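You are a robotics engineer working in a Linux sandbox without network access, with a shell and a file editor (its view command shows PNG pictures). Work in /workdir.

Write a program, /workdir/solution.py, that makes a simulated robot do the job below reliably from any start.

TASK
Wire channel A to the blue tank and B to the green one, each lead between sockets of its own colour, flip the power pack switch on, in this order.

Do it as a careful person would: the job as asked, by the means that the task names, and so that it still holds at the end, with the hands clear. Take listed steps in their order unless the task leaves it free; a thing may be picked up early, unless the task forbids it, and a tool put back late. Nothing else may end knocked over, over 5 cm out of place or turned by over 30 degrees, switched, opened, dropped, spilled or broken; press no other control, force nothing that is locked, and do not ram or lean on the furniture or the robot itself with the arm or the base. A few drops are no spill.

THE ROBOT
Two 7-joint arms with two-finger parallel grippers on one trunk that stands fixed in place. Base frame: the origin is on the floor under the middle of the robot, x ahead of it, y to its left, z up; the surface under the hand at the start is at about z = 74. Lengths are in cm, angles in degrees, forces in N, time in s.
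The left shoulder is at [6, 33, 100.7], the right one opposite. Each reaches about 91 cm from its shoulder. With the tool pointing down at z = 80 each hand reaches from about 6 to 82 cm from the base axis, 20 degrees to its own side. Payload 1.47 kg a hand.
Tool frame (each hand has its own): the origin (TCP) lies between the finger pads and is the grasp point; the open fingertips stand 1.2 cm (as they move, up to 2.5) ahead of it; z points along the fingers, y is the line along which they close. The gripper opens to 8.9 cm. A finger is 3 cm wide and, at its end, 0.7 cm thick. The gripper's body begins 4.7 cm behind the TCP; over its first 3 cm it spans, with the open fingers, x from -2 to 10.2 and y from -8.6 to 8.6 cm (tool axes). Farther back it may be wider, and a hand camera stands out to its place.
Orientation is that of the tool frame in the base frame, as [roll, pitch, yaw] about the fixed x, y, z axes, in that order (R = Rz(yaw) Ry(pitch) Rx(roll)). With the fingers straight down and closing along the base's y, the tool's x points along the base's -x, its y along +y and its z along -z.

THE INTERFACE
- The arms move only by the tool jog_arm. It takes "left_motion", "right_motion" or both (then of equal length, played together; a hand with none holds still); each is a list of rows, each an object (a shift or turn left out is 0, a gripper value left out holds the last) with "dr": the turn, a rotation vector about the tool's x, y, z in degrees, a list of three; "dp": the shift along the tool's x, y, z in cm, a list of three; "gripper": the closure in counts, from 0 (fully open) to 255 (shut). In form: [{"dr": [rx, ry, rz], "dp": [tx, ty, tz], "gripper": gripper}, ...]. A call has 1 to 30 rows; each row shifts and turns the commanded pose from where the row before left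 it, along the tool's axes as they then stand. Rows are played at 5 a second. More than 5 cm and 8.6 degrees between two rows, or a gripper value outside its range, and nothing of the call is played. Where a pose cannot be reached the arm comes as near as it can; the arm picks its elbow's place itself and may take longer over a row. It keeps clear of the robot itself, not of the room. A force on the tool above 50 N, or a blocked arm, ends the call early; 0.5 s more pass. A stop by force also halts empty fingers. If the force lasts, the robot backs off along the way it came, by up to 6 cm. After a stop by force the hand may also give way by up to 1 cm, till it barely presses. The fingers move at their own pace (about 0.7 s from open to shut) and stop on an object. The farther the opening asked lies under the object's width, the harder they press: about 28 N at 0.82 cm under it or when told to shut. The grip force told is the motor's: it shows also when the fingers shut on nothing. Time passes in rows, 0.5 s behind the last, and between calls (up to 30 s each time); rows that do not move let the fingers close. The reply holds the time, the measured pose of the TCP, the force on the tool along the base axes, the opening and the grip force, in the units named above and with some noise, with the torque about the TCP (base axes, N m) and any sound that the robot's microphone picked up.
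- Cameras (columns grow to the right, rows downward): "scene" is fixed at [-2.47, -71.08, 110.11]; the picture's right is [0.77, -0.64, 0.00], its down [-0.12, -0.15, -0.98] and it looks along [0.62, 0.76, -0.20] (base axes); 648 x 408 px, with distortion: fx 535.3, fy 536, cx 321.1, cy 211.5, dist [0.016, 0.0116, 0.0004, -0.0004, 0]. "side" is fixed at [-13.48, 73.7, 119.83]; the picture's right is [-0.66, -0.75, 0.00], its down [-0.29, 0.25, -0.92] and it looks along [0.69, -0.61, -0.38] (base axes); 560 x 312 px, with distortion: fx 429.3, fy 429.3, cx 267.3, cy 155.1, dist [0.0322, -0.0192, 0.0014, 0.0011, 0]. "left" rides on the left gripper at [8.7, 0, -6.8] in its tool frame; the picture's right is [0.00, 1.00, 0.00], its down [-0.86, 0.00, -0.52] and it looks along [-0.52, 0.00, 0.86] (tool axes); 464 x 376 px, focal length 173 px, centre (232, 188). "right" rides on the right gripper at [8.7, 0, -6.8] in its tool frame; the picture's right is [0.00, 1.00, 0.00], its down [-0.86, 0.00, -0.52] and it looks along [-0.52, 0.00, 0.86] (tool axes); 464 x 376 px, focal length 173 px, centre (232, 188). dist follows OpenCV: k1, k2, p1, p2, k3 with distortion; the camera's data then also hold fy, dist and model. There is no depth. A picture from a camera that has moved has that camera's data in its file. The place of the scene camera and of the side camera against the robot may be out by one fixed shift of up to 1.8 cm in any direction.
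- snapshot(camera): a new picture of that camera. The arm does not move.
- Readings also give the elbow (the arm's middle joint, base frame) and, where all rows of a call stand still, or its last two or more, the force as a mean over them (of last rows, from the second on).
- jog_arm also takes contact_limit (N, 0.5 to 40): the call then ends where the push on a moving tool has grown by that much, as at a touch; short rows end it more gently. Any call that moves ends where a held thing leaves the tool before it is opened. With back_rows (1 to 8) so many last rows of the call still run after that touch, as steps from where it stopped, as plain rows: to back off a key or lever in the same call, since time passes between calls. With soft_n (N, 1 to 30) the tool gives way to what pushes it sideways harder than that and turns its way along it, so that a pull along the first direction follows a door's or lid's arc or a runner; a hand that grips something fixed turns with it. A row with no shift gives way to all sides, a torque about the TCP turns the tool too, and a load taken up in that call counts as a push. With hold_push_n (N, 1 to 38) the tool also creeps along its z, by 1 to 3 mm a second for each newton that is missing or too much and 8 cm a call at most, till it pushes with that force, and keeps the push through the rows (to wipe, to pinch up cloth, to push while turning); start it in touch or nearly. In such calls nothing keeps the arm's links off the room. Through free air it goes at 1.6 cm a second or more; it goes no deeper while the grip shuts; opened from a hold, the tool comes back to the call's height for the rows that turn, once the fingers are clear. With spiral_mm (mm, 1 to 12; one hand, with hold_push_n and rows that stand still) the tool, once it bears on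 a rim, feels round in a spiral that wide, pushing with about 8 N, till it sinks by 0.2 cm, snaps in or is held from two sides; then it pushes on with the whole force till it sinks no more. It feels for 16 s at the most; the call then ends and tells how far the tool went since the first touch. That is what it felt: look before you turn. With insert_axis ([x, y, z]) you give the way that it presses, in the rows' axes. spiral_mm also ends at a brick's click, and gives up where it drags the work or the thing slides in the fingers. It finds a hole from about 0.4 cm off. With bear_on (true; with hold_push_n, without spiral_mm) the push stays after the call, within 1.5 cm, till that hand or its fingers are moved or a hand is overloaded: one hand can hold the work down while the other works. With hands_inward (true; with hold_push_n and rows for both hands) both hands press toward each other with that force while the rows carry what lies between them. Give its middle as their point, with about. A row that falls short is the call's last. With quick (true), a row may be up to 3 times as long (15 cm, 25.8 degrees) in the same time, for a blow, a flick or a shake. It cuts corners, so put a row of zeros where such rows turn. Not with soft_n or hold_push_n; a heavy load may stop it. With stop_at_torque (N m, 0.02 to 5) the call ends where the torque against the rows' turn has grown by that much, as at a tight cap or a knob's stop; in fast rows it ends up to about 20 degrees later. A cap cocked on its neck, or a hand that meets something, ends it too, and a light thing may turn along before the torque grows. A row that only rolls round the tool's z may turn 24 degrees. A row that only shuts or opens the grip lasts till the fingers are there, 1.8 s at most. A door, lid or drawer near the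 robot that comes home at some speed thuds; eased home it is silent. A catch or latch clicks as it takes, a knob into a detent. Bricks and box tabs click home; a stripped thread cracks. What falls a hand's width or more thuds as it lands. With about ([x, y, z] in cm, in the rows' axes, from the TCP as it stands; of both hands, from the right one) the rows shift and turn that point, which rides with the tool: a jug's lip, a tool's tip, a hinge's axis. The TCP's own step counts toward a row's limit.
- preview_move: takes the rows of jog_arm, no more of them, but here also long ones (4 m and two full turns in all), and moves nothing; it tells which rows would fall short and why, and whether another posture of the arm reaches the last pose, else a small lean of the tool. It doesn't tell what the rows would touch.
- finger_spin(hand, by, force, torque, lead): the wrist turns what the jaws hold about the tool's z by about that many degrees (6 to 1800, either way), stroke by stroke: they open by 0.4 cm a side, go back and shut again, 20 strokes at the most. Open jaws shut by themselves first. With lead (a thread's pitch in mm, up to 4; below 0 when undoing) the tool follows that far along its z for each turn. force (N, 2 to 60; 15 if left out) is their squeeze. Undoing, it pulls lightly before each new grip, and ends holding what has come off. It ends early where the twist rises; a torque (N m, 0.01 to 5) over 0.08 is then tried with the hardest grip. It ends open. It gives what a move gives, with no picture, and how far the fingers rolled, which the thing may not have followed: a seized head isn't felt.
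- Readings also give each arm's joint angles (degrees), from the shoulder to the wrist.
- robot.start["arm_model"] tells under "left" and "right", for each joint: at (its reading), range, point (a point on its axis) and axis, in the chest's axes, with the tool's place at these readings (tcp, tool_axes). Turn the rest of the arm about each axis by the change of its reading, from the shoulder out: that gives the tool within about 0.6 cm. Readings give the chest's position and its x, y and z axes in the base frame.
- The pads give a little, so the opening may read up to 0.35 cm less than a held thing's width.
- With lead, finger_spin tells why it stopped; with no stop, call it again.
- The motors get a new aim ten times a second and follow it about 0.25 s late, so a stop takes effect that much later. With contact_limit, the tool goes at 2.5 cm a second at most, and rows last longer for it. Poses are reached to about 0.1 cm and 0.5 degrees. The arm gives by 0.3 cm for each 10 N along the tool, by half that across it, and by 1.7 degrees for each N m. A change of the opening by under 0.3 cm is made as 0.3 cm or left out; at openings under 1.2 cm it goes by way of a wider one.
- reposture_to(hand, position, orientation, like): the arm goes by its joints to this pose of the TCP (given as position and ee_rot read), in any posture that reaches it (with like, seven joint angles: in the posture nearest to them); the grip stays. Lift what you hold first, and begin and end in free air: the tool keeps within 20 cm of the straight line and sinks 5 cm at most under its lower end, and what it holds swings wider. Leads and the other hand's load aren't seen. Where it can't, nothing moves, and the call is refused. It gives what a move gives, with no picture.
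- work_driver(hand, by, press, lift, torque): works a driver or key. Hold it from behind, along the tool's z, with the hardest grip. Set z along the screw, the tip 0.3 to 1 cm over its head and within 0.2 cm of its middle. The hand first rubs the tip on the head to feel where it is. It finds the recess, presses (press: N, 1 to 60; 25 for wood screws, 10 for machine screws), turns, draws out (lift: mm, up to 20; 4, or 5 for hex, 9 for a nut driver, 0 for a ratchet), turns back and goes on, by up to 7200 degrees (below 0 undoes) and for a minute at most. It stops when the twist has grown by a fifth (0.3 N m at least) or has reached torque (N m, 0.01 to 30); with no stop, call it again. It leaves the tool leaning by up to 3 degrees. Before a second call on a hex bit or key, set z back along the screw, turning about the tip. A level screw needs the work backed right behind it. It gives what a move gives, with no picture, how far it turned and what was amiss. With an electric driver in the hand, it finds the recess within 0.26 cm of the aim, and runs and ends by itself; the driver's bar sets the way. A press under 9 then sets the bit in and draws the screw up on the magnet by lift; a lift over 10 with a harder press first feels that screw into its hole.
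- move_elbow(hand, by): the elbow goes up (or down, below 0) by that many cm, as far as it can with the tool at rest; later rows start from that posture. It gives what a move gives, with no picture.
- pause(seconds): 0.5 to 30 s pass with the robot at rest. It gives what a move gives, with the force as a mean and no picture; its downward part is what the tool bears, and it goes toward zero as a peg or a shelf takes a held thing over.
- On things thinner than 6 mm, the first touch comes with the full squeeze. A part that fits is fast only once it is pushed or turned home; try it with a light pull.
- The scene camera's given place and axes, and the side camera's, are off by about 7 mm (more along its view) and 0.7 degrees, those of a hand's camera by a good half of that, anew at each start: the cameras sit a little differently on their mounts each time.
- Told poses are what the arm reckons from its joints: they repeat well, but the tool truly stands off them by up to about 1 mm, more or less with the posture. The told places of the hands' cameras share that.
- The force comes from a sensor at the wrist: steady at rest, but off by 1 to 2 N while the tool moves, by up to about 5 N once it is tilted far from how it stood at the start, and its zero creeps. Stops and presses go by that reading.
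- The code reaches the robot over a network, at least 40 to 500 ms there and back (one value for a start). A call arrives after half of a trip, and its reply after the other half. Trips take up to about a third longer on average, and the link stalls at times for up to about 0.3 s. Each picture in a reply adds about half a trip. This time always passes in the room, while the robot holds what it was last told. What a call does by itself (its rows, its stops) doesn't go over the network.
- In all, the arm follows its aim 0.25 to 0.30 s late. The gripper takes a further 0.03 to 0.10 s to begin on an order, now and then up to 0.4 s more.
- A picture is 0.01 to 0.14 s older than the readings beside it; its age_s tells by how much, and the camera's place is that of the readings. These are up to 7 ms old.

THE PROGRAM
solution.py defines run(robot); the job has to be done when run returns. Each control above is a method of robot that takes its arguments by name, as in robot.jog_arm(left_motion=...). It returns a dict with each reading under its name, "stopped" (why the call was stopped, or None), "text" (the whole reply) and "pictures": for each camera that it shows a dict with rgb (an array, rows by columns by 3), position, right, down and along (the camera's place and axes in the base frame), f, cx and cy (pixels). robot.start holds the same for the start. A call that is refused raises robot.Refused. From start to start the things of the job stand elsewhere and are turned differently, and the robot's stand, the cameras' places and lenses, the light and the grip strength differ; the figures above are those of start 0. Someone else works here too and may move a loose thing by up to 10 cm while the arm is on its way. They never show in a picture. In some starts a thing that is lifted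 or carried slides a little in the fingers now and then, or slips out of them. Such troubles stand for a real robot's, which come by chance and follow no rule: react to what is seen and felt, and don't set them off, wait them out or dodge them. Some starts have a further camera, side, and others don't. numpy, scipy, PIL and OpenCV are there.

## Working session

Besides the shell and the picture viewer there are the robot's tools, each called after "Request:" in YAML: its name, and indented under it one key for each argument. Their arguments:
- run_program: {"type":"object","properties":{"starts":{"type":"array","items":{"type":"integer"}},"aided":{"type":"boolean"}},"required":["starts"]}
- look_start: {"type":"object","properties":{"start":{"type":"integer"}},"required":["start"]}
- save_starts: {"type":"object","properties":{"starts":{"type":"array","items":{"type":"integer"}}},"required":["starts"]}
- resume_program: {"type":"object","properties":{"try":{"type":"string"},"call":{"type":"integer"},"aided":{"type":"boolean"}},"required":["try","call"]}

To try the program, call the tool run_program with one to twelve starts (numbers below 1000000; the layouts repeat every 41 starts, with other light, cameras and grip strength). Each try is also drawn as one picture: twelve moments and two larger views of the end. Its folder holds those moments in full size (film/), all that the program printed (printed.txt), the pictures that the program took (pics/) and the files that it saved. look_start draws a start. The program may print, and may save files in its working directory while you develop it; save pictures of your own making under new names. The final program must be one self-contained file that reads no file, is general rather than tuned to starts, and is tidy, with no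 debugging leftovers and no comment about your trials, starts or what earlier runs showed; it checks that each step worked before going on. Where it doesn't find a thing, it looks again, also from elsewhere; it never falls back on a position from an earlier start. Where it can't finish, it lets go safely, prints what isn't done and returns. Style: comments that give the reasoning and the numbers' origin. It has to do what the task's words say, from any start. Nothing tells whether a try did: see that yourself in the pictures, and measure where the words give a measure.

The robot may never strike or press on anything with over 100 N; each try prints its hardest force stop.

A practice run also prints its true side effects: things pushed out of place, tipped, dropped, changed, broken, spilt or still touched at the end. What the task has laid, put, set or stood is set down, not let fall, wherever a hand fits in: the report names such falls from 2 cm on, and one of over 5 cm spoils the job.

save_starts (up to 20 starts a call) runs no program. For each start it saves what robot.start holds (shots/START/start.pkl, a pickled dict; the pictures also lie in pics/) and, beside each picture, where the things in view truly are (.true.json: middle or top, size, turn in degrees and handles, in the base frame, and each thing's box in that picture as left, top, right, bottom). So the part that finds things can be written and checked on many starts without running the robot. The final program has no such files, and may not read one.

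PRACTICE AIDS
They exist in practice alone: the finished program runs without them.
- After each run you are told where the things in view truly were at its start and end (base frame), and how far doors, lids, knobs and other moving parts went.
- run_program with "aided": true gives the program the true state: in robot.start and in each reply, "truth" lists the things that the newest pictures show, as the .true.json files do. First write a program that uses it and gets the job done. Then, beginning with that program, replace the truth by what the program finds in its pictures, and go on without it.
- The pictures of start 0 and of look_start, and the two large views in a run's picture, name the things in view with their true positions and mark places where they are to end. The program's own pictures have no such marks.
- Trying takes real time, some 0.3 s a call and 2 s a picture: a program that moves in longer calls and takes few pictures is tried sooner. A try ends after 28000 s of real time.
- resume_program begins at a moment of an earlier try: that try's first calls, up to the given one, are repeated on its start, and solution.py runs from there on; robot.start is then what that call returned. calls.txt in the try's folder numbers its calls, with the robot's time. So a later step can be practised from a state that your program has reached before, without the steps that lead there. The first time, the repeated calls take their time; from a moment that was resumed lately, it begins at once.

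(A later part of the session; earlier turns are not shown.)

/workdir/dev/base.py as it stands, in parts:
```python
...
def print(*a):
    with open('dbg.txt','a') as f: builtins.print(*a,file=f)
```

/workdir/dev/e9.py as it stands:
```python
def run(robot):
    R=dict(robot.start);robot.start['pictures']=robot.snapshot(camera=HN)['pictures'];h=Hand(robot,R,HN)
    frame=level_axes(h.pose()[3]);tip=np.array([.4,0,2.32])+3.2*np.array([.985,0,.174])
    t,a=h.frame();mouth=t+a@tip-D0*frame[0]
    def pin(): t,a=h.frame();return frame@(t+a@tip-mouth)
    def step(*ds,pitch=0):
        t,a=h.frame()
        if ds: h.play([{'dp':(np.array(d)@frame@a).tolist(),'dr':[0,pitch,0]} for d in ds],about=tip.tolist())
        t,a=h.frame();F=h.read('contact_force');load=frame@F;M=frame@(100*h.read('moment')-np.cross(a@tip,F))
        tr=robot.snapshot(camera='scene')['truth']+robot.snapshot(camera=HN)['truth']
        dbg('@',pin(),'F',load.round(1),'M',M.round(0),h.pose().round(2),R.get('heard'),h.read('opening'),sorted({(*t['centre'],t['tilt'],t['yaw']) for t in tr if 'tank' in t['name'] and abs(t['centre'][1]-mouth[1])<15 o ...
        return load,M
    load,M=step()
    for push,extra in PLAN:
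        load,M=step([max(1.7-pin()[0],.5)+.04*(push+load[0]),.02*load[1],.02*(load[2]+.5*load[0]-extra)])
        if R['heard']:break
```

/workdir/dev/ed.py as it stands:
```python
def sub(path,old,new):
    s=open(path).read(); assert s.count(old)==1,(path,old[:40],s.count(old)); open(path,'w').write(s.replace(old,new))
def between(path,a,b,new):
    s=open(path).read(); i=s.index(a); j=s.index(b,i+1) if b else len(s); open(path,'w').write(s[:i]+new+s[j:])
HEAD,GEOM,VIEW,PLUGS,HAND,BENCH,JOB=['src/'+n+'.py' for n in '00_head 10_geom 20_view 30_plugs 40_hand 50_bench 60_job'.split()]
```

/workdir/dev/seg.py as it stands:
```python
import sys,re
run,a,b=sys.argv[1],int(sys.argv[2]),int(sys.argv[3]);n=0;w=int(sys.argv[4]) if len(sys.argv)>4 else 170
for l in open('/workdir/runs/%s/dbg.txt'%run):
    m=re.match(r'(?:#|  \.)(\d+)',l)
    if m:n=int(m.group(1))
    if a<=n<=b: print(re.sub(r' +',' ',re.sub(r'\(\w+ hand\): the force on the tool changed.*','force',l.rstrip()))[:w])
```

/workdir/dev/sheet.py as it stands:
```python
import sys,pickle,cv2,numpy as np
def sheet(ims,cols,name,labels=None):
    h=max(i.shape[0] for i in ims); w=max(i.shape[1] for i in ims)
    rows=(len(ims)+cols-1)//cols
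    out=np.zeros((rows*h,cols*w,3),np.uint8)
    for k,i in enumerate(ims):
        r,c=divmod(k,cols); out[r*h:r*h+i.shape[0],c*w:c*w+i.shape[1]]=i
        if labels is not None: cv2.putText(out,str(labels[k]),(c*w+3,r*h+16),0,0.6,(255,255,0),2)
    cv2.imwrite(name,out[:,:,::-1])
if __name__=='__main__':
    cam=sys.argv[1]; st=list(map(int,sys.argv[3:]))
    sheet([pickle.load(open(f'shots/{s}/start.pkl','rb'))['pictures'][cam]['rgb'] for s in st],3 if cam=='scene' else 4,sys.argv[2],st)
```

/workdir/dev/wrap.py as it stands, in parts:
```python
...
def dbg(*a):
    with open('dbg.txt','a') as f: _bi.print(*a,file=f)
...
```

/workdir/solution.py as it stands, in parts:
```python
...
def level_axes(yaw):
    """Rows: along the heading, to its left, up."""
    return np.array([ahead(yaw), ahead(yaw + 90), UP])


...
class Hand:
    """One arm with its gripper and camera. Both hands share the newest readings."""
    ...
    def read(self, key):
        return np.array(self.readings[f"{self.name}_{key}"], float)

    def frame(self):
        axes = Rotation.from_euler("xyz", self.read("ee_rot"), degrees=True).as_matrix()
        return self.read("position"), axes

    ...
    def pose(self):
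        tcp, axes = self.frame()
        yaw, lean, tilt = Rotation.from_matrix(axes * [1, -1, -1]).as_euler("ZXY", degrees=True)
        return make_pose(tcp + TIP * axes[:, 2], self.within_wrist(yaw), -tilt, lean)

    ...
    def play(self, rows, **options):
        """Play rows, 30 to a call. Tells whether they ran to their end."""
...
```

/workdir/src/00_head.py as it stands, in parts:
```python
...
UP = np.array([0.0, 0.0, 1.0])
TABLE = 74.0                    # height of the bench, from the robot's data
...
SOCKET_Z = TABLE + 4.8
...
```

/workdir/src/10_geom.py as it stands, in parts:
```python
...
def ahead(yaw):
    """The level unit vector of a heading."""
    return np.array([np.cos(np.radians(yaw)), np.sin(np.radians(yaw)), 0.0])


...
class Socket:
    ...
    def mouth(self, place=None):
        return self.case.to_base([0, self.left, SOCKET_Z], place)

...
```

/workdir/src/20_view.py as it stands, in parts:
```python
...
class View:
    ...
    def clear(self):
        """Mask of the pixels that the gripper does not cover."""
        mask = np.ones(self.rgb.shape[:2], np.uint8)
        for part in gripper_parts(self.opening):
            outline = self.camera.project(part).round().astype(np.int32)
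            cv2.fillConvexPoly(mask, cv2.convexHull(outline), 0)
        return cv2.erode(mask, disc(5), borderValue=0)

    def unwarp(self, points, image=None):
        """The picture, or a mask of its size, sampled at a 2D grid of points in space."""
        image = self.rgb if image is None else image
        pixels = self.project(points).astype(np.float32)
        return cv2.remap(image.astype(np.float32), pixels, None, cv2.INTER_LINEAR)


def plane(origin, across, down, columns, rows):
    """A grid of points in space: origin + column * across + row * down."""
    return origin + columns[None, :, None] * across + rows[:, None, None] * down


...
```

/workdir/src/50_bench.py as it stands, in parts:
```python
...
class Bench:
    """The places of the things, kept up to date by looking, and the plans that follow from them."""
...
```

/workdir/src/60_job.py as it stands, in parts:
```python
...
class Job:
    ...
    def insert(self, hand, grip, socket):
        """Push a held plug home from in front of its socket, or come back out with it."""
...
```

```bash
cd /workdir && python dev/seg.py 017_start6 128 143 | grep -E 'align|fill'; python dev/seg.py 017_start6 175 205 | grep -E 'align| pin '; cat > dev/e10.py <<'EOF'
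def run(robot):
    HN='left';R=dict(robot.start);robot.start['pictures']=robot.snapshot(camera=HN)['pictures'];h=Hand(robot,R,HN)
    p0=h.pose();frame=level_axes(p0[3]);tip=np.array([.3,0,2.3])+3.2*np.array([.985,0,.174])
    t,a=h.frame();mouth=t+a@tip+.39*frame[0]
    def pin(): t,a=h.frame();return frame@(t+a@tip-mouth)
    def step(d,turn=(0,0,0)):
        t,a=h.frame()
        h.play([{'dp':(np.array(d)@frame@a).tolist(),'dr':(np.array(turn)@frame@a).tolist()}],about=tip.tolist())
        t,a=h.frame();F=h.read('contact_force');return frame@F,frame@(100*h.read('moment')-np.cross(a@tip,F))
    def tru(): return sorted({(*t['centre'],t['tilt']) for t in robot.snapshot(camera=HN)['truth'] if 'plug' in t['name'] and np.linalg.norm(t['centre']-mouth)<5})
    for pitch,yaw,fz in((0,0,0),(3,0,0),(-3,0,0),(0,3,0),(0,-3,0),(0,0,0),(0,0,-5),(0,0,7)):
        step([-.4,0,0]-pin(),(0,pitch,yaw));load,M=step([0.05,0,0]-pin());rec=[]
        for i in range(26):
            load,M=step([.14,.02*load[1],.02*(load[2]+(load[0]<-4)-fz*(pin()[0]>.6))])
            rec.append('%.2f:%.0f'%(pin()[0],-load[0]))
            if R['heard'] or pin()[0]>1.38 or load[0]<-24:break
        dbg('@',pitch,yaw,fz,' '.join(rec),R['heard'],load.round(0),M.round(0),tru());rec=[]
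        for i in range(26):
            load,M=step([-.25,.02*load[1],.02*load[2]]);rec.append(load[0])
            if pin()[0]<-.2:break
        step([0,0,0],(0,-pitch,-yaw));dbg('@   out',max(rec).round(0),pin(),tru())
EOF
(cat src/[0-4]*.py; cat dev/e10.py dev/wrap.py) > solution.py
```

```text
>> fill [<red [56.1 -4.34] 104> <green red [ 71.28 -12.47 2.62]>]
#140 SNAP 26 right fill/plug_in/aim
== align [<green red [ 71.7 -14.58 2.77]>] -> True
#141 t242/386 jog r fill/plug_in/aim/move [67.36, -20.75, 81.45] [179.9, -10.0, 2.8] F [-0.2, 0.4, -0.6] op 1.2 [ 33 36 -24 99 19 39 -3]
== align [<green red [ 71.7 -14.58 2.77]>] -> False
== align [<green black [ 73.27 -14.59 7.57]>] -> True
== align [<green red [ 73.23 -14.6 7.55]>] -> True
 .196 pin [-0.77 0.04 0.05] F [-0.1 -0.3 -0.4] [ 7.7 -0.1 9.8] g 28.0
 .197 pin [-0.33 -0.12 -0.07] F [-0. -0.2 -0.5] [ 7.7 -0.1 9.8] g 27.6
 .198 pin [-0.1 -0.16 -0.06] F [-0.3 -0.4 -0.5] [ 7.6 -0.1 9.8] g 28.3
 .199 pin [ 0.08 -0.05 -0. ] F [-0.4 0.1 -0.3] [ 7.7 -0.1 9.8] g 28.6
 .200 pin [0.32 0.03 0.03] F [-0.8 1. 0.6] [7.8 0. 9.8] g 28.0
 .201 pin [0.41 0.03 0.04] F [-2.8 1.1 1.2] [7.8 0. 9.7] g 28.0
 .202 pin [0.61 0.03 0.03] F [-3.7 1. 1.4] [7.8 0. 9.6] g 27.7
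 .203 pin [ 2.09 -0.15 -0.1 ] F [-11.5 -0.5 1.9] [ 7.7 -0.1 9. ] g 28.0 snap
 .204 pin [ 2.09 -0.16 -0.1 ] F [-2.6 -1.3 -1.5] [ 7.5 -0.2 9.5] g 27.7
```

Request:
resume_program:
  try: "011_start4"
  call: 55
  aided: true

```text
start 4: the program ran to its end; ended at 308 s after 240 calls; force stops 0; side effects: bl black lead0 b is still touched; picture: runs/020_start4/film.png
truly, at the start (base frame, cm): red lead middle [39.6, 40.2, 74.2]; red plug middle [33.0, 25.8, 74.6], turned 76.0 degrees; red plug middle [37.8, 24.4, 74.6], turned 78.0 degrees; black lead middle [48.7, 25.1, 74.2]; black plug middle [40.1, 11.8, 74.6], turned 70.0 degrees; black plug middle [44.6, 9.8, 74.6], turned 64.0 degrees; black lead middle [37.1, -13.6, 74.3]; black plug middle [31.8, 1.4, 74.6], turned 83.0 degrees; black plug middle [36.7, 2.3, 74.6], turned 133.0 degrees; red lead middle [42.1, -24.5, 74.3]; red plug middle [42.5, -8.7, 74.6], turned -102.0 degrees; red plug middle [47.3, -9.5, 74.6], turned 72.0 degrees; power pack switch middle [59.1, 5.1, 83.4], turned to -12.0 degrees (shut -12.0, open 12.0)
truly, at the end (base frame, cm): red lead middle [39.6, 40.2, 74.2]; red plug middle [33.0, 25.8, 74.6], turned 76.0 degrees; red plug middle [37.8, 24.4, 74.6], turned 78.0 degrees; black lead middle [50.8, 27.9, 76.1]; black plug middle [56.8, 37.5, 78.8], turned 95.0 degrees; black plug middle [52.0, 10.7, 79.3], turned -166.0 degrees; black lead middle [37.1, -13.6, 74.3]; black plug middle [31.8, 1.4, 74.6], turned 83.0 degrees; black plug middle [36.7, 2.3, 74.6], turned 133.0 degrees; red lead middle [42.1, -24.5, 74.3]; red plug middle [42.5, -8.7, 74.6], turned -102.0 degrees; red plug middle [47.3, -9.5, 74.6], turned 72.0 degrees; power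 pack switch middle [59.3, 5.4, 83.4], turned to -12.0 degrees (shut -12.0, open 12.0); power pack middle [65.8, 7.0, 78.6], turned -77.0 degrees; blue blotting tank middle [64.1, 31.5, 79.3], turned -90.0 degrees; green blotting tank middle [69.3, -21.8, 79.3], turned -89.0 degrees
truly, parts that move: power pack switch turns from -12 (shut) to 12 (open) degrees: -12 at the start, -12 to -12 on the way, -12 at the end
```

```bash
cd /workdir && grep '@' runs/020_start4/dbg.txt | tr -s ' '| cut -c1-300
```

```text
@ 0 0 0 0.17:1 0.32:1 0.38:4 0.43:5 0.51:7 0.54:8 0.76:6 0.91:7 0.97:8 1.02:10 1.07:13 1.10:15 1.10:15 1.17:18 1.20:20 1.22:22 1.22:24 1.58:19 [-19. 1. -1.] [ 2. -9. -5.] [(53.8, 11.2, 78.9, 89)]
@ out 17.0 [-0.39 -0.17 -0.42] [(52.0, 10.4, 78.4, 90)]
@ 3 0 0 0.21:0 0.31:1 0.48:2 0.51:3 0.52:5 0.60:7 0.62:8 0.68:10 0.82:9 0.89:10 0.98:11 0.99:12 1.00:17 1.01:20 1.01:21 1.01:24 1.11:24 [-24. 1. 1.] [ 9. -25. 1.] [(53.4, 11.1, 78.9, 87)]
@ out 7.0 [-0.31 0.15 -0.3 ] [(52.0, 10.7, 78.6, 91)]
@ -3 0 0 0.17:0 0.17:3 0.17:5 0.18:8 0.17:11 0.17:16 0.18:16 0.17:19 0.20:19 0.19:23 0.19:27 [-27. 2. 4.] [ 3. 6. -2.] [(52.5, 10.6, 78.6, 92)]
@ out 0.0 [-0.4 0.06 0.28] [(51.9, 10.6, 79.1, 91)]
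@ 0 3 0 0.24:0 0.31:2 0.42:3 0.46:3 0.63:4 0.65:6 0.71:7 0.75:10 0.80:11 0.79:12 1.08:10 1.10:13 1.11:13 1.13:17 1.14:20 1.15:21 1.19:22 1.21:25 [-25. 2. 2.] [ 7. -1. -21.] [(53.5, 11.1, 78.8, 89)]
@ out 13.0 [-0.23 0.22 -0.23] [(52.1, 10.9, 78.6, 91)]
@ 0 -3 0 0.20:0 0.19:3 0.19:5 0.19:8 0.20:11 0.19:15 0.19:17 0.18:17 0.17:20 0.18:23 0.18:25 [-25. 2. 2.] [ 4. -1. 1.] [(52.5, 10.8, 78.9, 89)]
@ out -0.0 [-0.37 0.12 0.42] [(51.9, 10.7, 79.3, 91)]
@ 0 0 0 0.18:0 0.26:2 0.37:2 0.56:2 0.61:3 0.71:6 0.71:5 0.80:7 0.99:7 1.14:6 1.23:7 1.27:9 1.32:11 1.37:13 1.38:14 1.40:16 [-16. 1. 2.] [ 5. -0. -0.] [(53.6, 11.2, 78.8, 90)]
@ out 7.0 [-0.21 0.19 -0.29] [(52.1, 10.8, 78.6, 91)]
@ 0 0 -5 0.21:0 0.32:2 0.42:2 0.59:1 0.69:4 0.73:6 0.75:6 0.74:6 0.82:8 1.02:6 1.21:5 1.22:6 1.25:9 1.30:11 1.33:14 1.37:15 1.42:17 [-17. 1. -4.] [11. -8. 1.] [(53.6, 11.2, 78.8, 89)]
@ out 8.0 [-0.27 0.09 -0.26] [(52.0, 10.7, 78.6, 91)]
@ 0 0 7 0.20:1 0.20:4 0.21:6 0.20:8 0.21:13 0.20:15 0.20:17 0.20:18 0.20:22 0.20:24 0.48:21 0.48:26 [-26. 2. 3.] [11. -6. -0.] [(52.7, 10.8, 79.0, 90)]
@ out 0.0 [-0.25 0.13 0.45] [(52.0, 10.7, 79.3, 91)]
```

```bash
cd /workdir && for r in runs/017_*; do echo -n "${r:9}: "; grep 'true in hand' $r/dbg.txt | awk '{printf "%s ", $NF}'; echo; done; python dev/seg.py 017_start0 86 97 200; cat > dev/t.py <<'EOF'
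exec(open('dev/lib.py').read())
import re
def heading(view,socket):
    case=socket.case;half=case.size[1]/2-.5
    lefts=np.arange(-half,half,.2)-socket.left;ups=np.arange(TABLE-1,TABLE+case.size[2]+1,.05)-SOCKET_Z
    def sharp(yaw):
        front=plane(socket.mouth(),ahead(yaw+90),UP,lefts,ups)
        shown=view.unwarp(front,view.clear())>.99
        steps=np.diff(np.log(view.unwarp(front)+20),axis=0)*(shown[1:]&shown[:-1])[...,None]
        return np.sum(steps.sum(1)**2)
    ys=case.place[2]+np.arange(-10,10.1,.2);s=np.array([sharp(y) for y in ys]);return ys[s.argmax()],s.max()/np.median(s)
for run in sorted(glob.glob('runs/017_*')):
    L,cams,V=load(run);B=Bench();out=[]
    txt=open(run+'/dbg.txt').read()
    for m in re.finditer(r'SNAP (\d+) \w+ \S+aim\n(?:   true.*\n)*== align \[<(\w+) (\w+) \[(.*?)\]>\] -> True',txt):
        s=[s for c in B.cases for s in c.sockets if (s.name,s.colour)==m.group(2,3)][0];s.case.place=np.array(m.group(4).split(),float);i=int(m.group(1))
        y,q=heading(V[i],s);T={t['name']:t for t in L[i]['truth']};t=T.get(s.name+' blotting tank') or T.get('power pack')
        out.append('%s%s %.1f/%.1f/%s q%.1f|'%(s.name[0],s.colour[0],s.case.place[2],y,int(t['yaw']+90) if t else '?',q))
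    print(run[9:],*out)
EOF
python dev/t.py
```

```text
start0: 90 90 92 88 90 90 90 94 87 88 90 
start1: 90 90 90 90 90 90 90 
start10: 90 90 90 90 90 90 90 90 
start13: 90 90 90 91 90 90 90 90 
start2: 90 90 96 90 89 90 90 90 90 
start3: 90 90 90 90 90 90 92 
start6: 90 91 90 90 90 90 88 90 90 90 
start8: 90 90 90 90 90 90 90 
#86 SNAP 17 left take/observe
== observe [] -> [<black [40.01 10.53] 105> <black [35.2 9.18] 105> <red [37.13 20.46] -58> <red [32.61 18.26] -64>]
== plan_grip [<red [32.61 18.26] -64>] -> <grip [ 32.5 18.48 74.38 -63.93 0. 10. ] 3.0 True None>
#87 t148/253 jog l plug_in/take/grip [32.32, 18.91, 81.81] [-179.9, -10.0, -64.1] F [0.4, 0.0, 0.0] op 3.0 [ 152 38 -119 164 61 45 -83]
#88 t149/254 jog l plug_in/take/move [32.33, 18.89, 79.38] [180.0, -10.0, -63.6] F [0.3, -0.1, 0.0] op 3.0 [ 149 31 -113 165 64 37 -85]
 .89 [ 32.51 18.45 74.35 -63.6 0. 10. ] F [-0.2 0. -0.1]
#90 t152/257 jog l plug_in/take/grip [32.32, 18.84, 76.81] [180.0, -10.0, -63.6] F [0.1, 0.1, -0.1] op 1.2 [ 142 21 -103 164 68 27 -88]
== take -> <grip [ 32.51 18.45 74.35 -63.6 0. 10. ] 3.0 True [0.26 0. 2.29]>
== plan_approach [<grip [ 32.51 18.45 74.35 -63.6 0. 10. ] 3.0 True [0.26 0. 2.29]> <blue red [52.92 31.11 1.68]>] -> [[-7.3 0. 0.5] 0]
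== plan_route [<grip [ 32.51 18.45 74.35 -63.6 0. 10. ] 3.0 True [0.26 0. 2.29]> [ 32.51 18.45 74.35 -63.6 0. 10. ] [42.38 24.8 79.05 1.68 0. 10. ]] -> [[ 32.51 18.45 79.3 -63.6 0. 10. ] [42.38 24.8 7
#91 t162/275 jog l plug_in/aim/carry/move [41.96, 24.79, 81.49] [179.8, -9.9, 1.5] F [0.1, -0.1, -0.2] op 1.2 [117 38 -96 152 61 39 -28]
#92 SNAP 18 left fill/plug_in/aim
 true in hand [0.38 0.01 2.39] 92
== align [<blue red [52.93 31.11 1.68]>] -> True
== slide_in_hand [<grip [ 32.51 18.45 74.35 -63.6 0. 10. ] 3.0 True [0.26 0. 2.29]>] -> 0.14
#93 t165/283 jog l fill/plug_in/aim/move [48.48, 24.95, 81.5] [179.9, -9.9, 1.4] F [-0.1, 0.1, -0.5] op 1.2 [ 97 36 -83 140 58 39 -28]
>> insert [<grip [ 32.51 18.45 74.35 -63.6 0. 10. ] 3.0 True [0.4 0. 2.31]> <blue red [52.93 31.11 1.68]>]
 .94 pin [-0.79 0.01 0.02] F [ 0.1 0.4 -0.5] [ 1.7 0. 10. ] g 28.1
 .95 pin [-0.33 0.06 0.01] F [ 0. 0.2 -0.3] [ 1.7 0. 10. ] g 27.8
 .96 pin [-0.11 -0.04 0. ] F [ 0. 0. -0.3] [ 1.6 0. 10. ] g 27.4
 .97 pin [ 0.04 -0.01 -0.03] F [ 0. 0.1 -0.3] [ 1.7 0. 10. ] g 27.9
start0 bb 1.7/1.7/2 q17.5| Ab 6.3/6.3/6 q12.1| br 1.7/1.5/1 q7.8| br 1.7/2.3/2 q5.3| Ar 6.4/6.4/6 q16.2| gr -1.1/-1.3/-1 q17.0| Br 6.4/6.2/6 q11.1| gb -1.1/-1.1/-1 q24.7| gb -1.2/-2.6/-3 q18.1| gb -1.4/-0.7/-1 q18.2| Bb 6.4/6.2/6 q15.4|
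start1 bb 5.1/5.7/6 q21.8| Ab 6.6/6.4/6 q13.8| br 5.2/5.6/6 q15.5| Ar 6.6/6.4/6 q15.6| gr -31.4/-31.4/-31 q15.0| Br 6.5/6.3/6 q9.7| gb -31.4/-31.2/-31 q25.8|
start10 bb 10.8/10.8/11 q17.0| Ab 7.9/7.7/8 q12.8| br 10.8/10.6/11 q16.3| Ar 7.9/7.9/8 q12.7| gr -4.2/-4.4/-4 q13.8| Br 7.9/7.9/8 q10.3| gb -4.2/-3.8/-4 q17.1| Bb 7.9/7.9/8 q15.2|
start13 bb 11.3/12.1/12 q14.5| Ab -4.1/-4.3/-5 q11.4| br 11.4/11.4/11 q5.1| Ar -4.4/-4.4/-5 q21.9| gr -6.1/-6.7/-7 q15.0| Br -4.3/-4.6/-5 q10.3| gb -6.2/-6.6/-7 q21.4| Bb -4.3/-4.6/-5 q16.7|
start2 bb -1.0/-1.0/-1 q13.3| Ab 6.3/6.5/6 q10.5| br -1.0/-1.0/-1 q7.3| br -1.0/-1.0/-1 q7.1| Ar 6.3/6.5/6 q11.1| gr -10.1/-10.1/-10 q14.5| Br 6.3/6.3/6 q8.4| gb -10.1/-9.9/-10 q25.9| Bb 6.3/6.3/6 q12.9|
start3 br -5.1/-5.1/-5 q27.4| Ar -8.2/-8.2/-8 q19.0| bb -5.1/-4.9/-5 q19.7| Ab -8.2/-8.2/-8 q10.4| gr 3.2/3.0/3 q6.4| Br -8.1/-8.1/-8 q6.6| gb 3.1/2.9/3 q10.4|
start6 bb 12.4/12.4/12 q15.6| Ab 2.4/2.6/3 q11.3| br 12.4/12.4/12 q5.9| Ar 2.4/2.4/3 q14.8| gr 2.8/6.6/7 q11.6| gr 7.5/7.1/7 q9.1| Br 2.6/2.6/3 q9.9| gb 7.5/8.7/9 q11.8| Bb 2.6/2.6/3 q13.8|
start8 bb 5.2/5.4/5 q17.2| Ab 6.8/6.8/7 q11.4| br 5.2/5.0/5 q17.3| Ar 6.7/6.9/7 q16.2| gr -36.9/-36.5/-37 q12.1| Br 6.8/6.8/7 q5.2| gb -36.9/-36.5/-37 q9.3|
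```

```bash
cd /workdir && cat > dev/t.py <<'EOF'
exec(open('dev/lib.py').read())
for run in sorted(glob.glob('runs/01[67]_*')):
    L=pickle.load(open(run+'/log.pkl','rb'));out=[]
    def near(d):
        p=np.array(d[d['cam']+'_position']);return min((t for t in d['truth'] if 'plug' in t['name']),key=lambda t:np.linalg.norm((t['centre']-p)[:2]))
    for i,d in enumerate(L):
        if d['tag'] in('aim','plug_in') and L[i-1]['tag']=='observe':
            a,b=near(L[i-1]),near(d)
            if a['tilt']!=90 or b['tilt']!=90: out.append((i,a['tilt'],a['centre'],b['tilt']))
    print(run,out)
EOF
python dev/t.py
```

```text
runs/016_start10 []
runs/016_start17 [(32, 87, [40.2, 2.2, 74.7], 87)]
runs/016_start4 []
runs/016_start8 [(32, 90, [56.3, -12.9, 74.6], 91)]
runs/017_start0 [(18, 90, [32.8, 17.8, 74.6], 92), (21, 87, [39.1, 29.6, 74.7], 88), (41, 90, [35.0, 9.7, 74.6], 94), (44, 87, [55.9, -14.7, 74.7], 87), (47, 87, [56.9, -15.6, 74.7], 88)]
runs/017_start1 []
runs/017_start10 []
runs/017_start13 [(22, 90, [40.9, 17.5, 74.6], 91)]
runs/017_start2 [(18, 90, [32.5, 35.4, 74.6], 96), (34, 90, [44.1, 23.6, 74.7], 89)]
runs/017_start3 [(42, 90, [25.6, -21.4, 74.6], 92)]
runs/017_start6 [(12, 90, [55.7, 12.9, 74.6], 91), (33, 88, [56.9, -8.2, 74.6], 88)]
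runs/017_start8 []
```

```bash
cd /workdir && python - <<'EOF'
exec(open('dev/ed.py').read())
between('dev/e9.py','    load,M=step()',None,'''    load,M=step()
    for ax,pitch in PRE:
        load,M=step([ax,.02*load[1],.02*load[2]],pitch=pitch)
    for push,extra in PLAN:
        load,M=step([max(1.7-pin()[0],.5)+.04*(push+load[0]),.02*load[1],.02*(load[2]+.5*load[0]-extra)])
        if R['heard']:break
''')
sub('dev/e9.py',"'dr':[0,pitch,0]} for d in ds],about=tip.tolist())","'dr':(pitch*frame[1]@a).tolist()} for d in ds],about=(tip-[.45,0,.08]).tolist())")
sub('dev/e9.py',"robot.snapshot(camera='scene')['truth']+","")
sub('dev/e9.py',",t['yaw']) for",") for")
EOF
(cat src/[0-4]*.py; echo "HN='left';D0=.75;PRE=[(.2,0),(0,-1),(0,-1),(0,2),(0,1),(0,1),(0,1),(0,1),(0,1),(0,1),(0,-3)];PLAN=[(22,0),(26,3)]"; cat dev/e9.py dev/wrap.py) > solution.py
```

```text
(no output)
```

Request:
resume_program:
  try: "017_start0"
  call: 101
  aided: true

```text
start 0: the program ran to its end; ended at 186 s after 26 calls; force stops 0; side effects: bl red lead0 a is still touched; picture: runs/021_start0/film.png
truly, at the start (base frame, cm): red lead middle [28.2, 33.0, 74.0]; red plug middle [32.8, 17.8, 74.6], turned 139.0 degrees; red plug middle [37.3, 20.0, 74.6], turned -163.0 degrees; black lead middle [48.1, 28.9, 74.2]; black plug middle [49.1, 13.7, 74.6], turned 93.0 degrees; black plug middle [54.1, 13.9, 74.6], turned 106.0 degrees; black lead middle [38.5, -5.2, 74.2]; black plug middle [35.0, 9.7, 74.6], turned 113.0 degrees; black plug middle [39.9, 10.9, 74.6], turned 99.0 degrees; red lead middle [43.9, -24.3, 74.2]; red plug middle [44.3, -8.5, 74.6], turned 84.0 degrees; red plug middle [49.3, -9.4, 74.6], turned 79.0 degrees; power pack switch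 middle [63.2, 5.7, 83.4], turned to -12.0 degrees (shut -12.0, open 12.0); blue blotting tank middle [58.9, 31.2, 79.3], turned -88.0 degrees
truly, at the end (base frame, cm): red lead middle [33.6, 28.0, 75.2]; red plug middle [52.0, 25.0, 78.8], turned 91.0 degrees; red plug middle [37.0, 19.4, 74.6], turned -149.0 degrees; black lead middle [44.7, 23.0, 76.2]; black plug middle [51.6, 37.0, 78.8], turned -134.0 degrees; black plug middle [58.9, 12.4, 78.8], turned -44.0 degrees; black lead middle [38.5, -5.2, 74.2]; black plug middle [35.0, 9.7, 74.6], turned 113.0 degrees; black plug middle [39.9, 10.9, 74.6], turned 99.0 degrees; red lead middle [43.9, -24.3, 74.2]; red plug middle [44.3, -8.5, 74.6], turned 84.0 degrees; red plug middle [49.3, -9.4, 74.6], turned 79.0 degrees; power pack switch middle [63.2, 5.7, 83.4], turned to -12.0 degrees (shut -12.0, open 12.0); blue blotting tank middle [59.1, 31.2, 79.3], turned -88.0 degrees; power pack middle [69.8, 6.4, 78.6], turned -84.0 degrees
truly, parts that move: power pack switch turns from -12 (shut) to 12 (open) degrees: -12 at the start, -12 to -12 on the way, -12 at the end
```

```bash
cd /workdir && grep '@' runs/021_start0/dbg.txt | tr -s ' '| cut -c1-250
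```

```text
@ [0.75 0. 0. ] F [-5.1 0.1 -0.6] M [-1. 1. 1.] [50.27 25.02 78.55 1.7 -0. 9.7 ] None 1.2 [(51.0, 25.0, 78.7, 92), (59.0, 31.2, 79.3, 0)]
@ [ 0.96 -0.01 0.01] F [-7.3 -1.3 2. ] M [ 4. -0. 3.] [50.48 25.03 78.56 1.58 -0.1 9.7 ] 1.2 [(51.2, 25.0, 78.7, 92), (59.0, 31.2, 79.3, 0)]
@ [ 0.96 -0.01 0.02] F [-6.2 0.1 1. ] M [ 1. 5. -0.] [50.49 25.03 78.51 1.52 0.1 10.6 ] 1.2 [(51.2, 25.0, 78.7, 93), (59.0, 31.2, 79.3, 0)]
@ [0.95 0. 0.02] F [-7.1 -0.2 2.1] M [-1. 13. -0.] [50.48 25.04 78.47 1.54 0.2 11.3 ] 1.2 [(51.2, 25.0, 78.7, 93), (59.0, 31.2, 79.3, 0)]
@ [ 0.97 -0. 0.03] F [-5.6 -0.7 -1. ] M [ 2. -2. 1.] [50.49 25.04 78.58 1.42 0.1 9.5 ] 1.2 [(51.2, 25.1, 78.7, 91), (59.0, 31.2, 79.3, 0)]
@ [ 0.97 -0. 0.03] F [-4.6 0.3 -0.9] M [ 2. -1. 1.] [50.49 25.02 78.63 1.83 0.2 8.8 ] 1.2 [(51.2, 25.0, 78.8, 91), (59.0, 31.2, 79.3, 0)]
@ [ 0.95 -0.02 0.02] F [-5.7 -1.1 -1.3] M [ 3. -9. 1.] [50.47 25.02 78.69 1.63 0.2 7.6 ] 1.2 [(51.2, 25.0, 78.8, 89), (59.0, 31.2, 79.3, 0)]
@ [ 0.96 -0.01 0.01] F [-4.5 -0.5 -0.5] M [ 3. -4. 2.] [50.48 25.01 78.74 1.82 0.2 6.8 ] 1.2 [(51.2, 25.0, 78.9, 89), (59.0, 31.2, 79.3, 0)]
@ [ 0.96 -0.01 0. ] F [-5.5 0.1 0. ] M [ 5. -10. 2.] [50.48 25.02 78.78 1.73 0.3 5.9 ] 1.2 [(51.2, 25.0, 78.9, 88), (59.0, 31.2, 79.3, 0)]
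@ [ 0.96 0. -0.01] F [-5.6 -0.4 0.1] M [ 5. -24. 4.] [50.47 25.03 78.82 1.73 0.3 5.1 ] 1.2 [(51.2, 25.0, 78.9, 87), (59.0, 31.2, 79.3, 0)]
@ [ 0.96 -0.01 -0.06] F [-5.5 0.4 -1.3] M [ 2. -49. -0.] [50.48 25.02 78.81 1.71 0.1 4.5 ] 1.2 [(51.2, 25.0, 78.9, 87), (59.0, 31.2, 79.3, 0)]
@ [ 0.99 0.01 -0.04] F [-5.4 0.2 0.1] M [ 3. -6. 1.] [50.51 25.03 78.69 1.8 0. 6.8 ] 1.2 [(51.2, 25.0, 78.8, 89), (59.0, 31.2, 79.3, 0)]
@ [ 1.74 -0.03 -0.13] F [-21.8 -0.7 7.3] M [ 2. -6. -1.] [51.26 25.02 78.64 1.69 -0.1 6.1 ] snap 1.2 [(52.0, 25.0, 78.8, 90), (59.1, 31.2, 79.3, 0)]
```

```bash
cd /workdir && python dev/seg.py 017_start2 84 112 190 | grep -v -E 'plan_route|observe \['; python dev/seg.py 017_start0 256 263 190| grep -v -E 'plan_route|observe \['; python - <<'EOF'
import sys,pickle,cv2
sys.path.insert(0,'dev')
from sheet import sheet
ims=[];lab=[]
for r,idx in(('017_start2',(17,18)),('017_start0',(40,41)),('017_start3',(41,42))):
    L=pickle.load(open('runs/'+r+'/log.pkl','rb'))
    for i in idx: ims.append(L[i]['pic']['rgb']);lab.append(r+' %d'%i)
sheet(ims[::2]+ims[1::2],3,'view/a.png',lab[::2]+lab[1::2])
EOF
```

```text
#84 t138/255 jog l take/travel/move [33.26, 36.37, 89.98] [179.9, -10.1, -130.4] F [0.1, 0.0, 0.6] op 3.0 [ 41 -43 -50 152 -25 68 -117]
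#85 t140/256 jog l plug_in/take/move [33.33, 36.36, 81.89] [179.9, -10.2, -130.5] F [0.0, -0.2, -0.2] op 3.0 [ 47 -32 -63 158 -29 50 -119]
#86 SNAP 17 left take/observe
== plan_grip [<red [32.87 35.78] -130>] -> <grip [ 33.03 35.97 74.38 -130.01 0. 10. ] 3.0 True None>
#87 t141/258 jog l plug_in/take/grip [33.32, 36.32, 81.88] [179.9, -10.1, -130.5] F [-0.1, 0.0, 0.1] op 3.0 [ 47 -32 -63 159 -29 50 -119]
#88 t143/259 jog l plug_in/take/move [33.28, 36.32, 79.33] [180.0, -9.7, -130.0] F [0.1, 0.3, 0.4] op 3.0 [ 51 -27 -69 160 -29 42 -120]
 .89 [ 33.04 36. 74.4 -130. 0. 9.7 ] F [-0.2 0.3 0.7]
#90 t146/262 jog l plug_in/take/grip [33.31, 36.31, 76.86] [180.0, -9.7, -130.0] F [-0.2, 0.1, 0.5] op 1.18 [ 60 -20 -78 161 -26 35 -123]
== take -> <grip [ 33.04 35.99 74.4 -130. 0. 9.7 ] 3.0 True [0.3 0. 2.34]>
== plan_approach [<grip [ 33.04 35.99 74.4 -130. 0. 9.7 ] 3.0 True [0.3 0. 2.34]> <blue red [57.44 35.59 -0.97]>] -> [[-7.3 0. 0.5] 0]
#91 t156/287 jog l plug_in/aim/carry/move [46.11, 29.8, 81.55] [179.8, -9.8, -1.1] F [0.4, 0.0, 0.0] op 1.18 [ 39 -2 -35 151 -4 21 7]
#92 SNAP 18 left fill/plug_in/aim
 true in hand [ 0.43 -0.03 2.46] 96
== align [<blue red [57.44 35.59 -0.97]>] -> True
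== slide_in_hand [<grip [ 33.04 35.99 74.4 -130. 0. 9.7 ] 3.0 True [0.3 0. 2.34]>] -> 0.10
#93 t159/297 jog l fill/plug_in/aim/move [52.67, 29.63, 81.5] [-180.0, -10.2, -0.7] F [-0.3, 0.2, 0.2] op 1.18 [ 40 11 -35 138 13 24 -6]
>> insert [<grip [ 33.04 35.99 74.4 -130. 0. 9.7 ] 3.0 True [0.4 0. 2.36]> <blue red [57.44 35.59 -0.97]>]
 .94 pin [-0.83 0.05 -0.01] F [ 0.2 0.2 -0.2] [-0.7 0. 10.1] g 27.8
 .95 pin [-0.32 0.05 0.01] F [-0.3 0.1 0.2] [-0.7 0. 10.1] g 28.2
 .96 pin [-0.12 0.06 0.01] F [ 0.2 0.2 -0.2] [-0.7 0. 10.1] g 28.0
 .97 pin [ 0.06 0. -0.1 ] F [-0.9 0.6 -2.1] [-0.7 0. 9.8] g 28.4
 .98 pin [ 0.17 -0. -0.14] F [-2.7 0.1 -2.4] [-0.7 0. 9.7] g 28.2
 .99 pin [ 0.35 -0.01 -0.19] F [-6.1 0.3 -0.6] [-0.7 0. 9.7] g 28.3
 .100 pin [ 0.38 0. -0.19] F [-10.1 -0.1 2. ] [-0.7 0. 9.6] g 27.3
 .101 pin [ 0.43 0. -0.19] F [-13.7 0.3 3.7] [-0.7 0. 9.4] g 28.1
 .102 pin [-0.52 0.04 -0.02] F [0.2 0.1 0. ] [-0.7 -0.1 10.2] g 27.8
 .103 pin [-0.85 -0.04 -0.26] F [0.2 0.1 0.1] [-0.7 0. 10.1] g 28.2
 .104 pin [-0.38 0.02 -0.28] F [-0. 0.2 0. ] [-0.7 0. 10.1] g 28.0
 .105 pin [-0.14 0.02 -0.27] F [-0. 0.2 0.1] [-0.7 0. 10.1] g 28.0
 .106 pin [ 0.11 0.06 -0.23] F [-0.5 -0.5 0.5] [-0.7 0. 10.2] g 27.9
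 .107 pin [ 0.12 0.06 -0.22] F [-4.8 -0.6 2.6] [-0.7 -0. 10. ] g 28.1
 .108 pin [ 0.29 -0. -0.19] F [-5.8 0.1 2.8] [-0.7 -0. 9.9] g 27.9
 .109 pin [ 0.33 -0. -0.19] F [-10.6 0.5 5.7] [-0.6 0. 9.7] g 28.0
 .110 pin [ 0.38 -0.01 -0.2 ] F [-12. -0.2 5. ] [-0.7 0. 9.5] g 27.9
 .111 pin [ 0.45 -0.03 -0.2 ] F [-15.4 -0.6 5.1] [-0.8 0. 9.2] g 28.4
 .112 pin [-0.38 -0.01 0.03] F [ 0.2 0.4 -0.2] [-0.7 0. 10.2] g 28.1
#256 SNAP 40 right take/observe
== plan_grip [<black [35.2 9.24] 106>] -> <grip [ 35.26 9. 74.38 105.55 0. 10. ] 3.0 True None>
#257 t412/663 jog r plug_in/take/grip [35.41, 8.47, 81.77] [179.9, -9.8, 105.1] F [-0.4, -0.1, -0.5] op 3.0 [ 73 18 -21 124 24 35 -71]
#258 t414/664 jog r plug_in/take/move [35.36, 8.63, 79.37] [-179.8, -10.2, 105.5] F [-0.3, -0.1, -0.3] op 3.0 [ 71 21 -18 124 28 33 -74]
 .259 [ 35.29 8.99 74.43 105.54 0.2 10.2 ] F [-0.6 -0.1 -0.2]
#260 t417/667 jog r plug_in/take/grip [35.4, 8.58, 76.88] [-179.8, -10.2, 105.6] F [-0.7, -0.1, -0.3] op 1.2 [ 72 24 -18 124 32 30 -78]
== take -> <grip [ 35.27 9. 74.42 105.64 0.2 10.2 ] 3.0 True [ 0.28 -0. 2.37]>
== plan_approach [<grip [ 35.27 9. 74.42 105.64 0.2 10.2 ] 3.0 True [ 0.28 -0. 2.37]> <green black [ 67.04 -18.8 -1.12]>] -> [[-7.3 0. 0.5] 0]
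#261 t434/704 jog r plug_in/aim/carry/move [55.91, -12.67, 81.67] [-179.8, -10.2, -1.1] F [-0.3, 0.0, -0.7] op 1.2 [ 71 30 -49 120 32 34 3]
#262 SNAP 41 right fill/plug_in/aim
 true in hand [0.41 0.02 2.48] 94
== align [<green black [ 67.07 -18.8 -1.13]>] -> True
== slide_in_hand [<grip [ 35.27 9. 74.42 105.64 0.2 10.2 ] 3.0 True [ 0.28 -0. 2.37]>] -> 0.08
#263 t438/712 jog r fill/plug_in/aim/move [62.44, -12.74, 81.52] [179.7, -9.8, -1.1] F [-0.2, -0.2, 0.0] op 1.2 [ 59 39 -44 104 34 41 1]
>> insert [<grip [ 35.27 9. 74.42 105.64 0.2 10.2 ] 3.0 True [ 0.36 -0. 2.38]> <green black [ 67.07 -18.8 -1.13]>]
```

View /workdir/view/a.png

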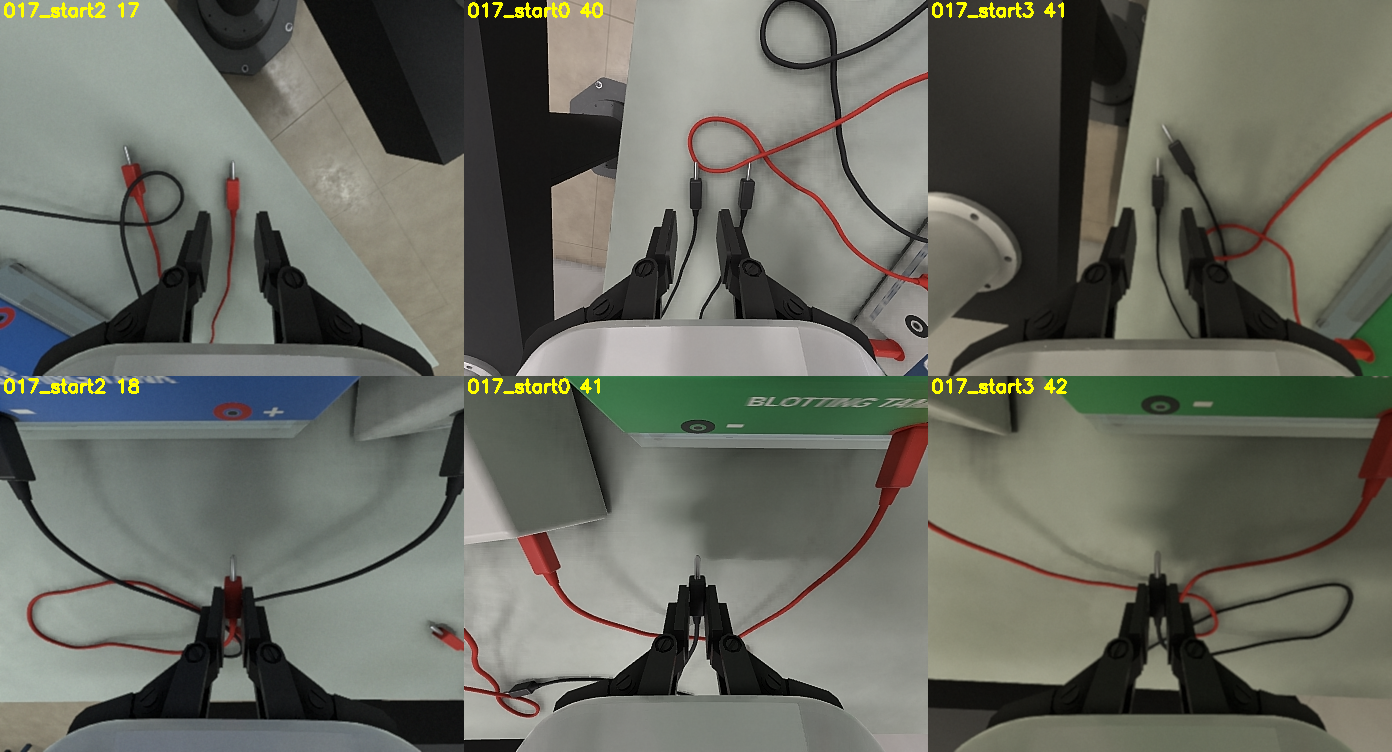

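```bash
cd /workdir && python dev/seg.py 017_start1 252 272 200 | grep -v -E 'plan_route|travel|/grip'; python - <<'EOF'
import sys,pickle,cv2,re
sys.path.insert(0,'dev')
from sheet import sheet
ims=[];lab=[]
def idx(r,a,b): return [int(m.group(2)) for m in re.finditer(r'#(\d+) SNAP (\d+)',open('runs/'+r+'/dbg.txt').read()) if a<=int(m.group(1))<=b]
for r,a,b in(('017_start1',208,216),('017_start1',249,270),('017_start13',43,48)):
    L=pickle.load(open('runs/'+r+'/log.pkl','rb'))
    for i in idx(r,a,b): ims.append(L[i]['pic']['rgb']);lab.append(r+' %d'%i)
sheet(ims,4,'view/a.png',lab)
EOF
cat > dev/pics.py <<'EOF'
import sys,pickle,cv2,re
sys.path.insert(0,'/workdir/dev')
from sheet import sheet
ims=[];lab=[];sc=float(sys.argv[1])
def idx(r,a,b): return [(int(m.group(2)),m.group(1)) for m in re.finditer(r'#(\d+) SNAP (\d+)',open('runs/'+r+'/dbg.txt').read()) if a<=int(m.group(1))<=b]
for spec in sys.argv[3:]:
    r,a,b=spec.split(':');L=pickle.load(open('runs/'+r+'/log.pkl','rb'))
    for i,n in idx(r,int(a),int(b)): ims.append(cv2.resize(L[i]['pic']['rgb'][:335],None,fx=sc,fy=sc,interpolation=cv2.INTER_CUBIC if sc>1 else cv2.INTER_AREA));lab.append('s%s i%d #%s'%(r[9:],i,n))
sheet(ims,int(sys.argv[2]),'view/a.png',lab)
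EOF
```

```text
#253 SNAP 42 right find_plug/observe
== observe [] -> [<black [ 38.54 -21.12] 26>]
== plan_grip [<black [ 38.54 -21.12] 26>] -> <grip [ 38.32 -21.23 74.38 26.48 0. 10. ] 3.0 True None>
#255 t406/656 jog r plug_in/take/move [37.96, -21.46, 81.8] [180.0, -9.8, 26.6] F [-0.1, 0.0, 0.1] op 3.01 [ 77 -26 -66 160 -47 30 26]
#256 SNAP 43 right take/observe
== observe [] -> [<black [ 38.57 -21.14] 27>]
== plan_grip [<black [ 38.57 -21.14] 27>] -> <grip [ 38.35 -21.25 74.38 27.5 0. 10. ] 3.0 True None>
#258 t409/659 jog r plug_in/take/move [37.95, -21.48, 79.37] [180.0, -9.9, 27.1] F [-0.2, -0.1, 0.4] op 3.01 [ 83 -19 -73 161 -46 21 24]
 .259 [ 38.34 -21.29 74.33 27.1 -0. 9.9 ] F [-0.2 -0.2 0.3]
== take -> <grip [ 38.34 -21.31 74.33 27.08 -0.1 9.9 ] 3.0 True [ 0.32 -0. 2.28]>
== plan_approach [<grip [ 38.34 -21.31 74.33 27.08 -0.1 9.9 ] 3.0 True [ 0.32 -0. 2.28]> <B black [56.22 -0.51 6.46]>] -> [[-7.3 0. 0.5] 0]
#261 t425/725 jog r plug_in/aim/carry/move [40.75, -15.13, 81.83] [179.9, -10.0, 19.4] F [-0.2, -0.1, 0.4] op 1.28 [ 94 -10 -70 152 -27 24 28] stopped in row 5 force
>> set_down [<black [ 38.57 -21.14] 27> <grip [ 38.34 -21.31 74.33 27.08 -0.1 9.9 ] 3.0 True [ 0.32 -0. 2.28]>]
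== free_spot [<black [ 38.57 -21.14] 27> [ 41.16 -14.99 79.37 19.38 -0.1 10. ] 19.38] -> [ 39. -12.99 74.6 ]
#262 t428/744 jog r set_down/carry/move [39.0, -14.76, 81.75] [179.9, -9.9, 19.4] F [0.2, -0.3, 0.3] op 1.2 [ 90 -13 -64 154 -32 24 34] stopped in row 2 force
#263 t431/755 jog r plug_in/set_down/move [39.04, -14.67, 77.41] [180.0, -10.2, 19.3] F [0.1, -0.3, 0.1] op 1.2 [ 96 7 -62 156 17 11 -2] stopped in row 2 force
 .265 [ 39.18 -14.7 76.46 19.07 -0.2 9.9 ] F [-0.4 -0.2 0. ]
== set_down -> None
>> take [<black [ 39.46 -14.52] 19>]
#266 t435/767 jog r take/rise/move [38.8, -14.91, 90.07] [179.9, -10.1, 19.1] F [-0.4, -0.3, 0.3] op 3.01 [ 80 -30 -50 150 -36 46 38]
#269 SNAP 44 right find_plug/observe
== observe [] -> []
#271 SNAP 45 right find_plug/observe
== observe [] -> []
```

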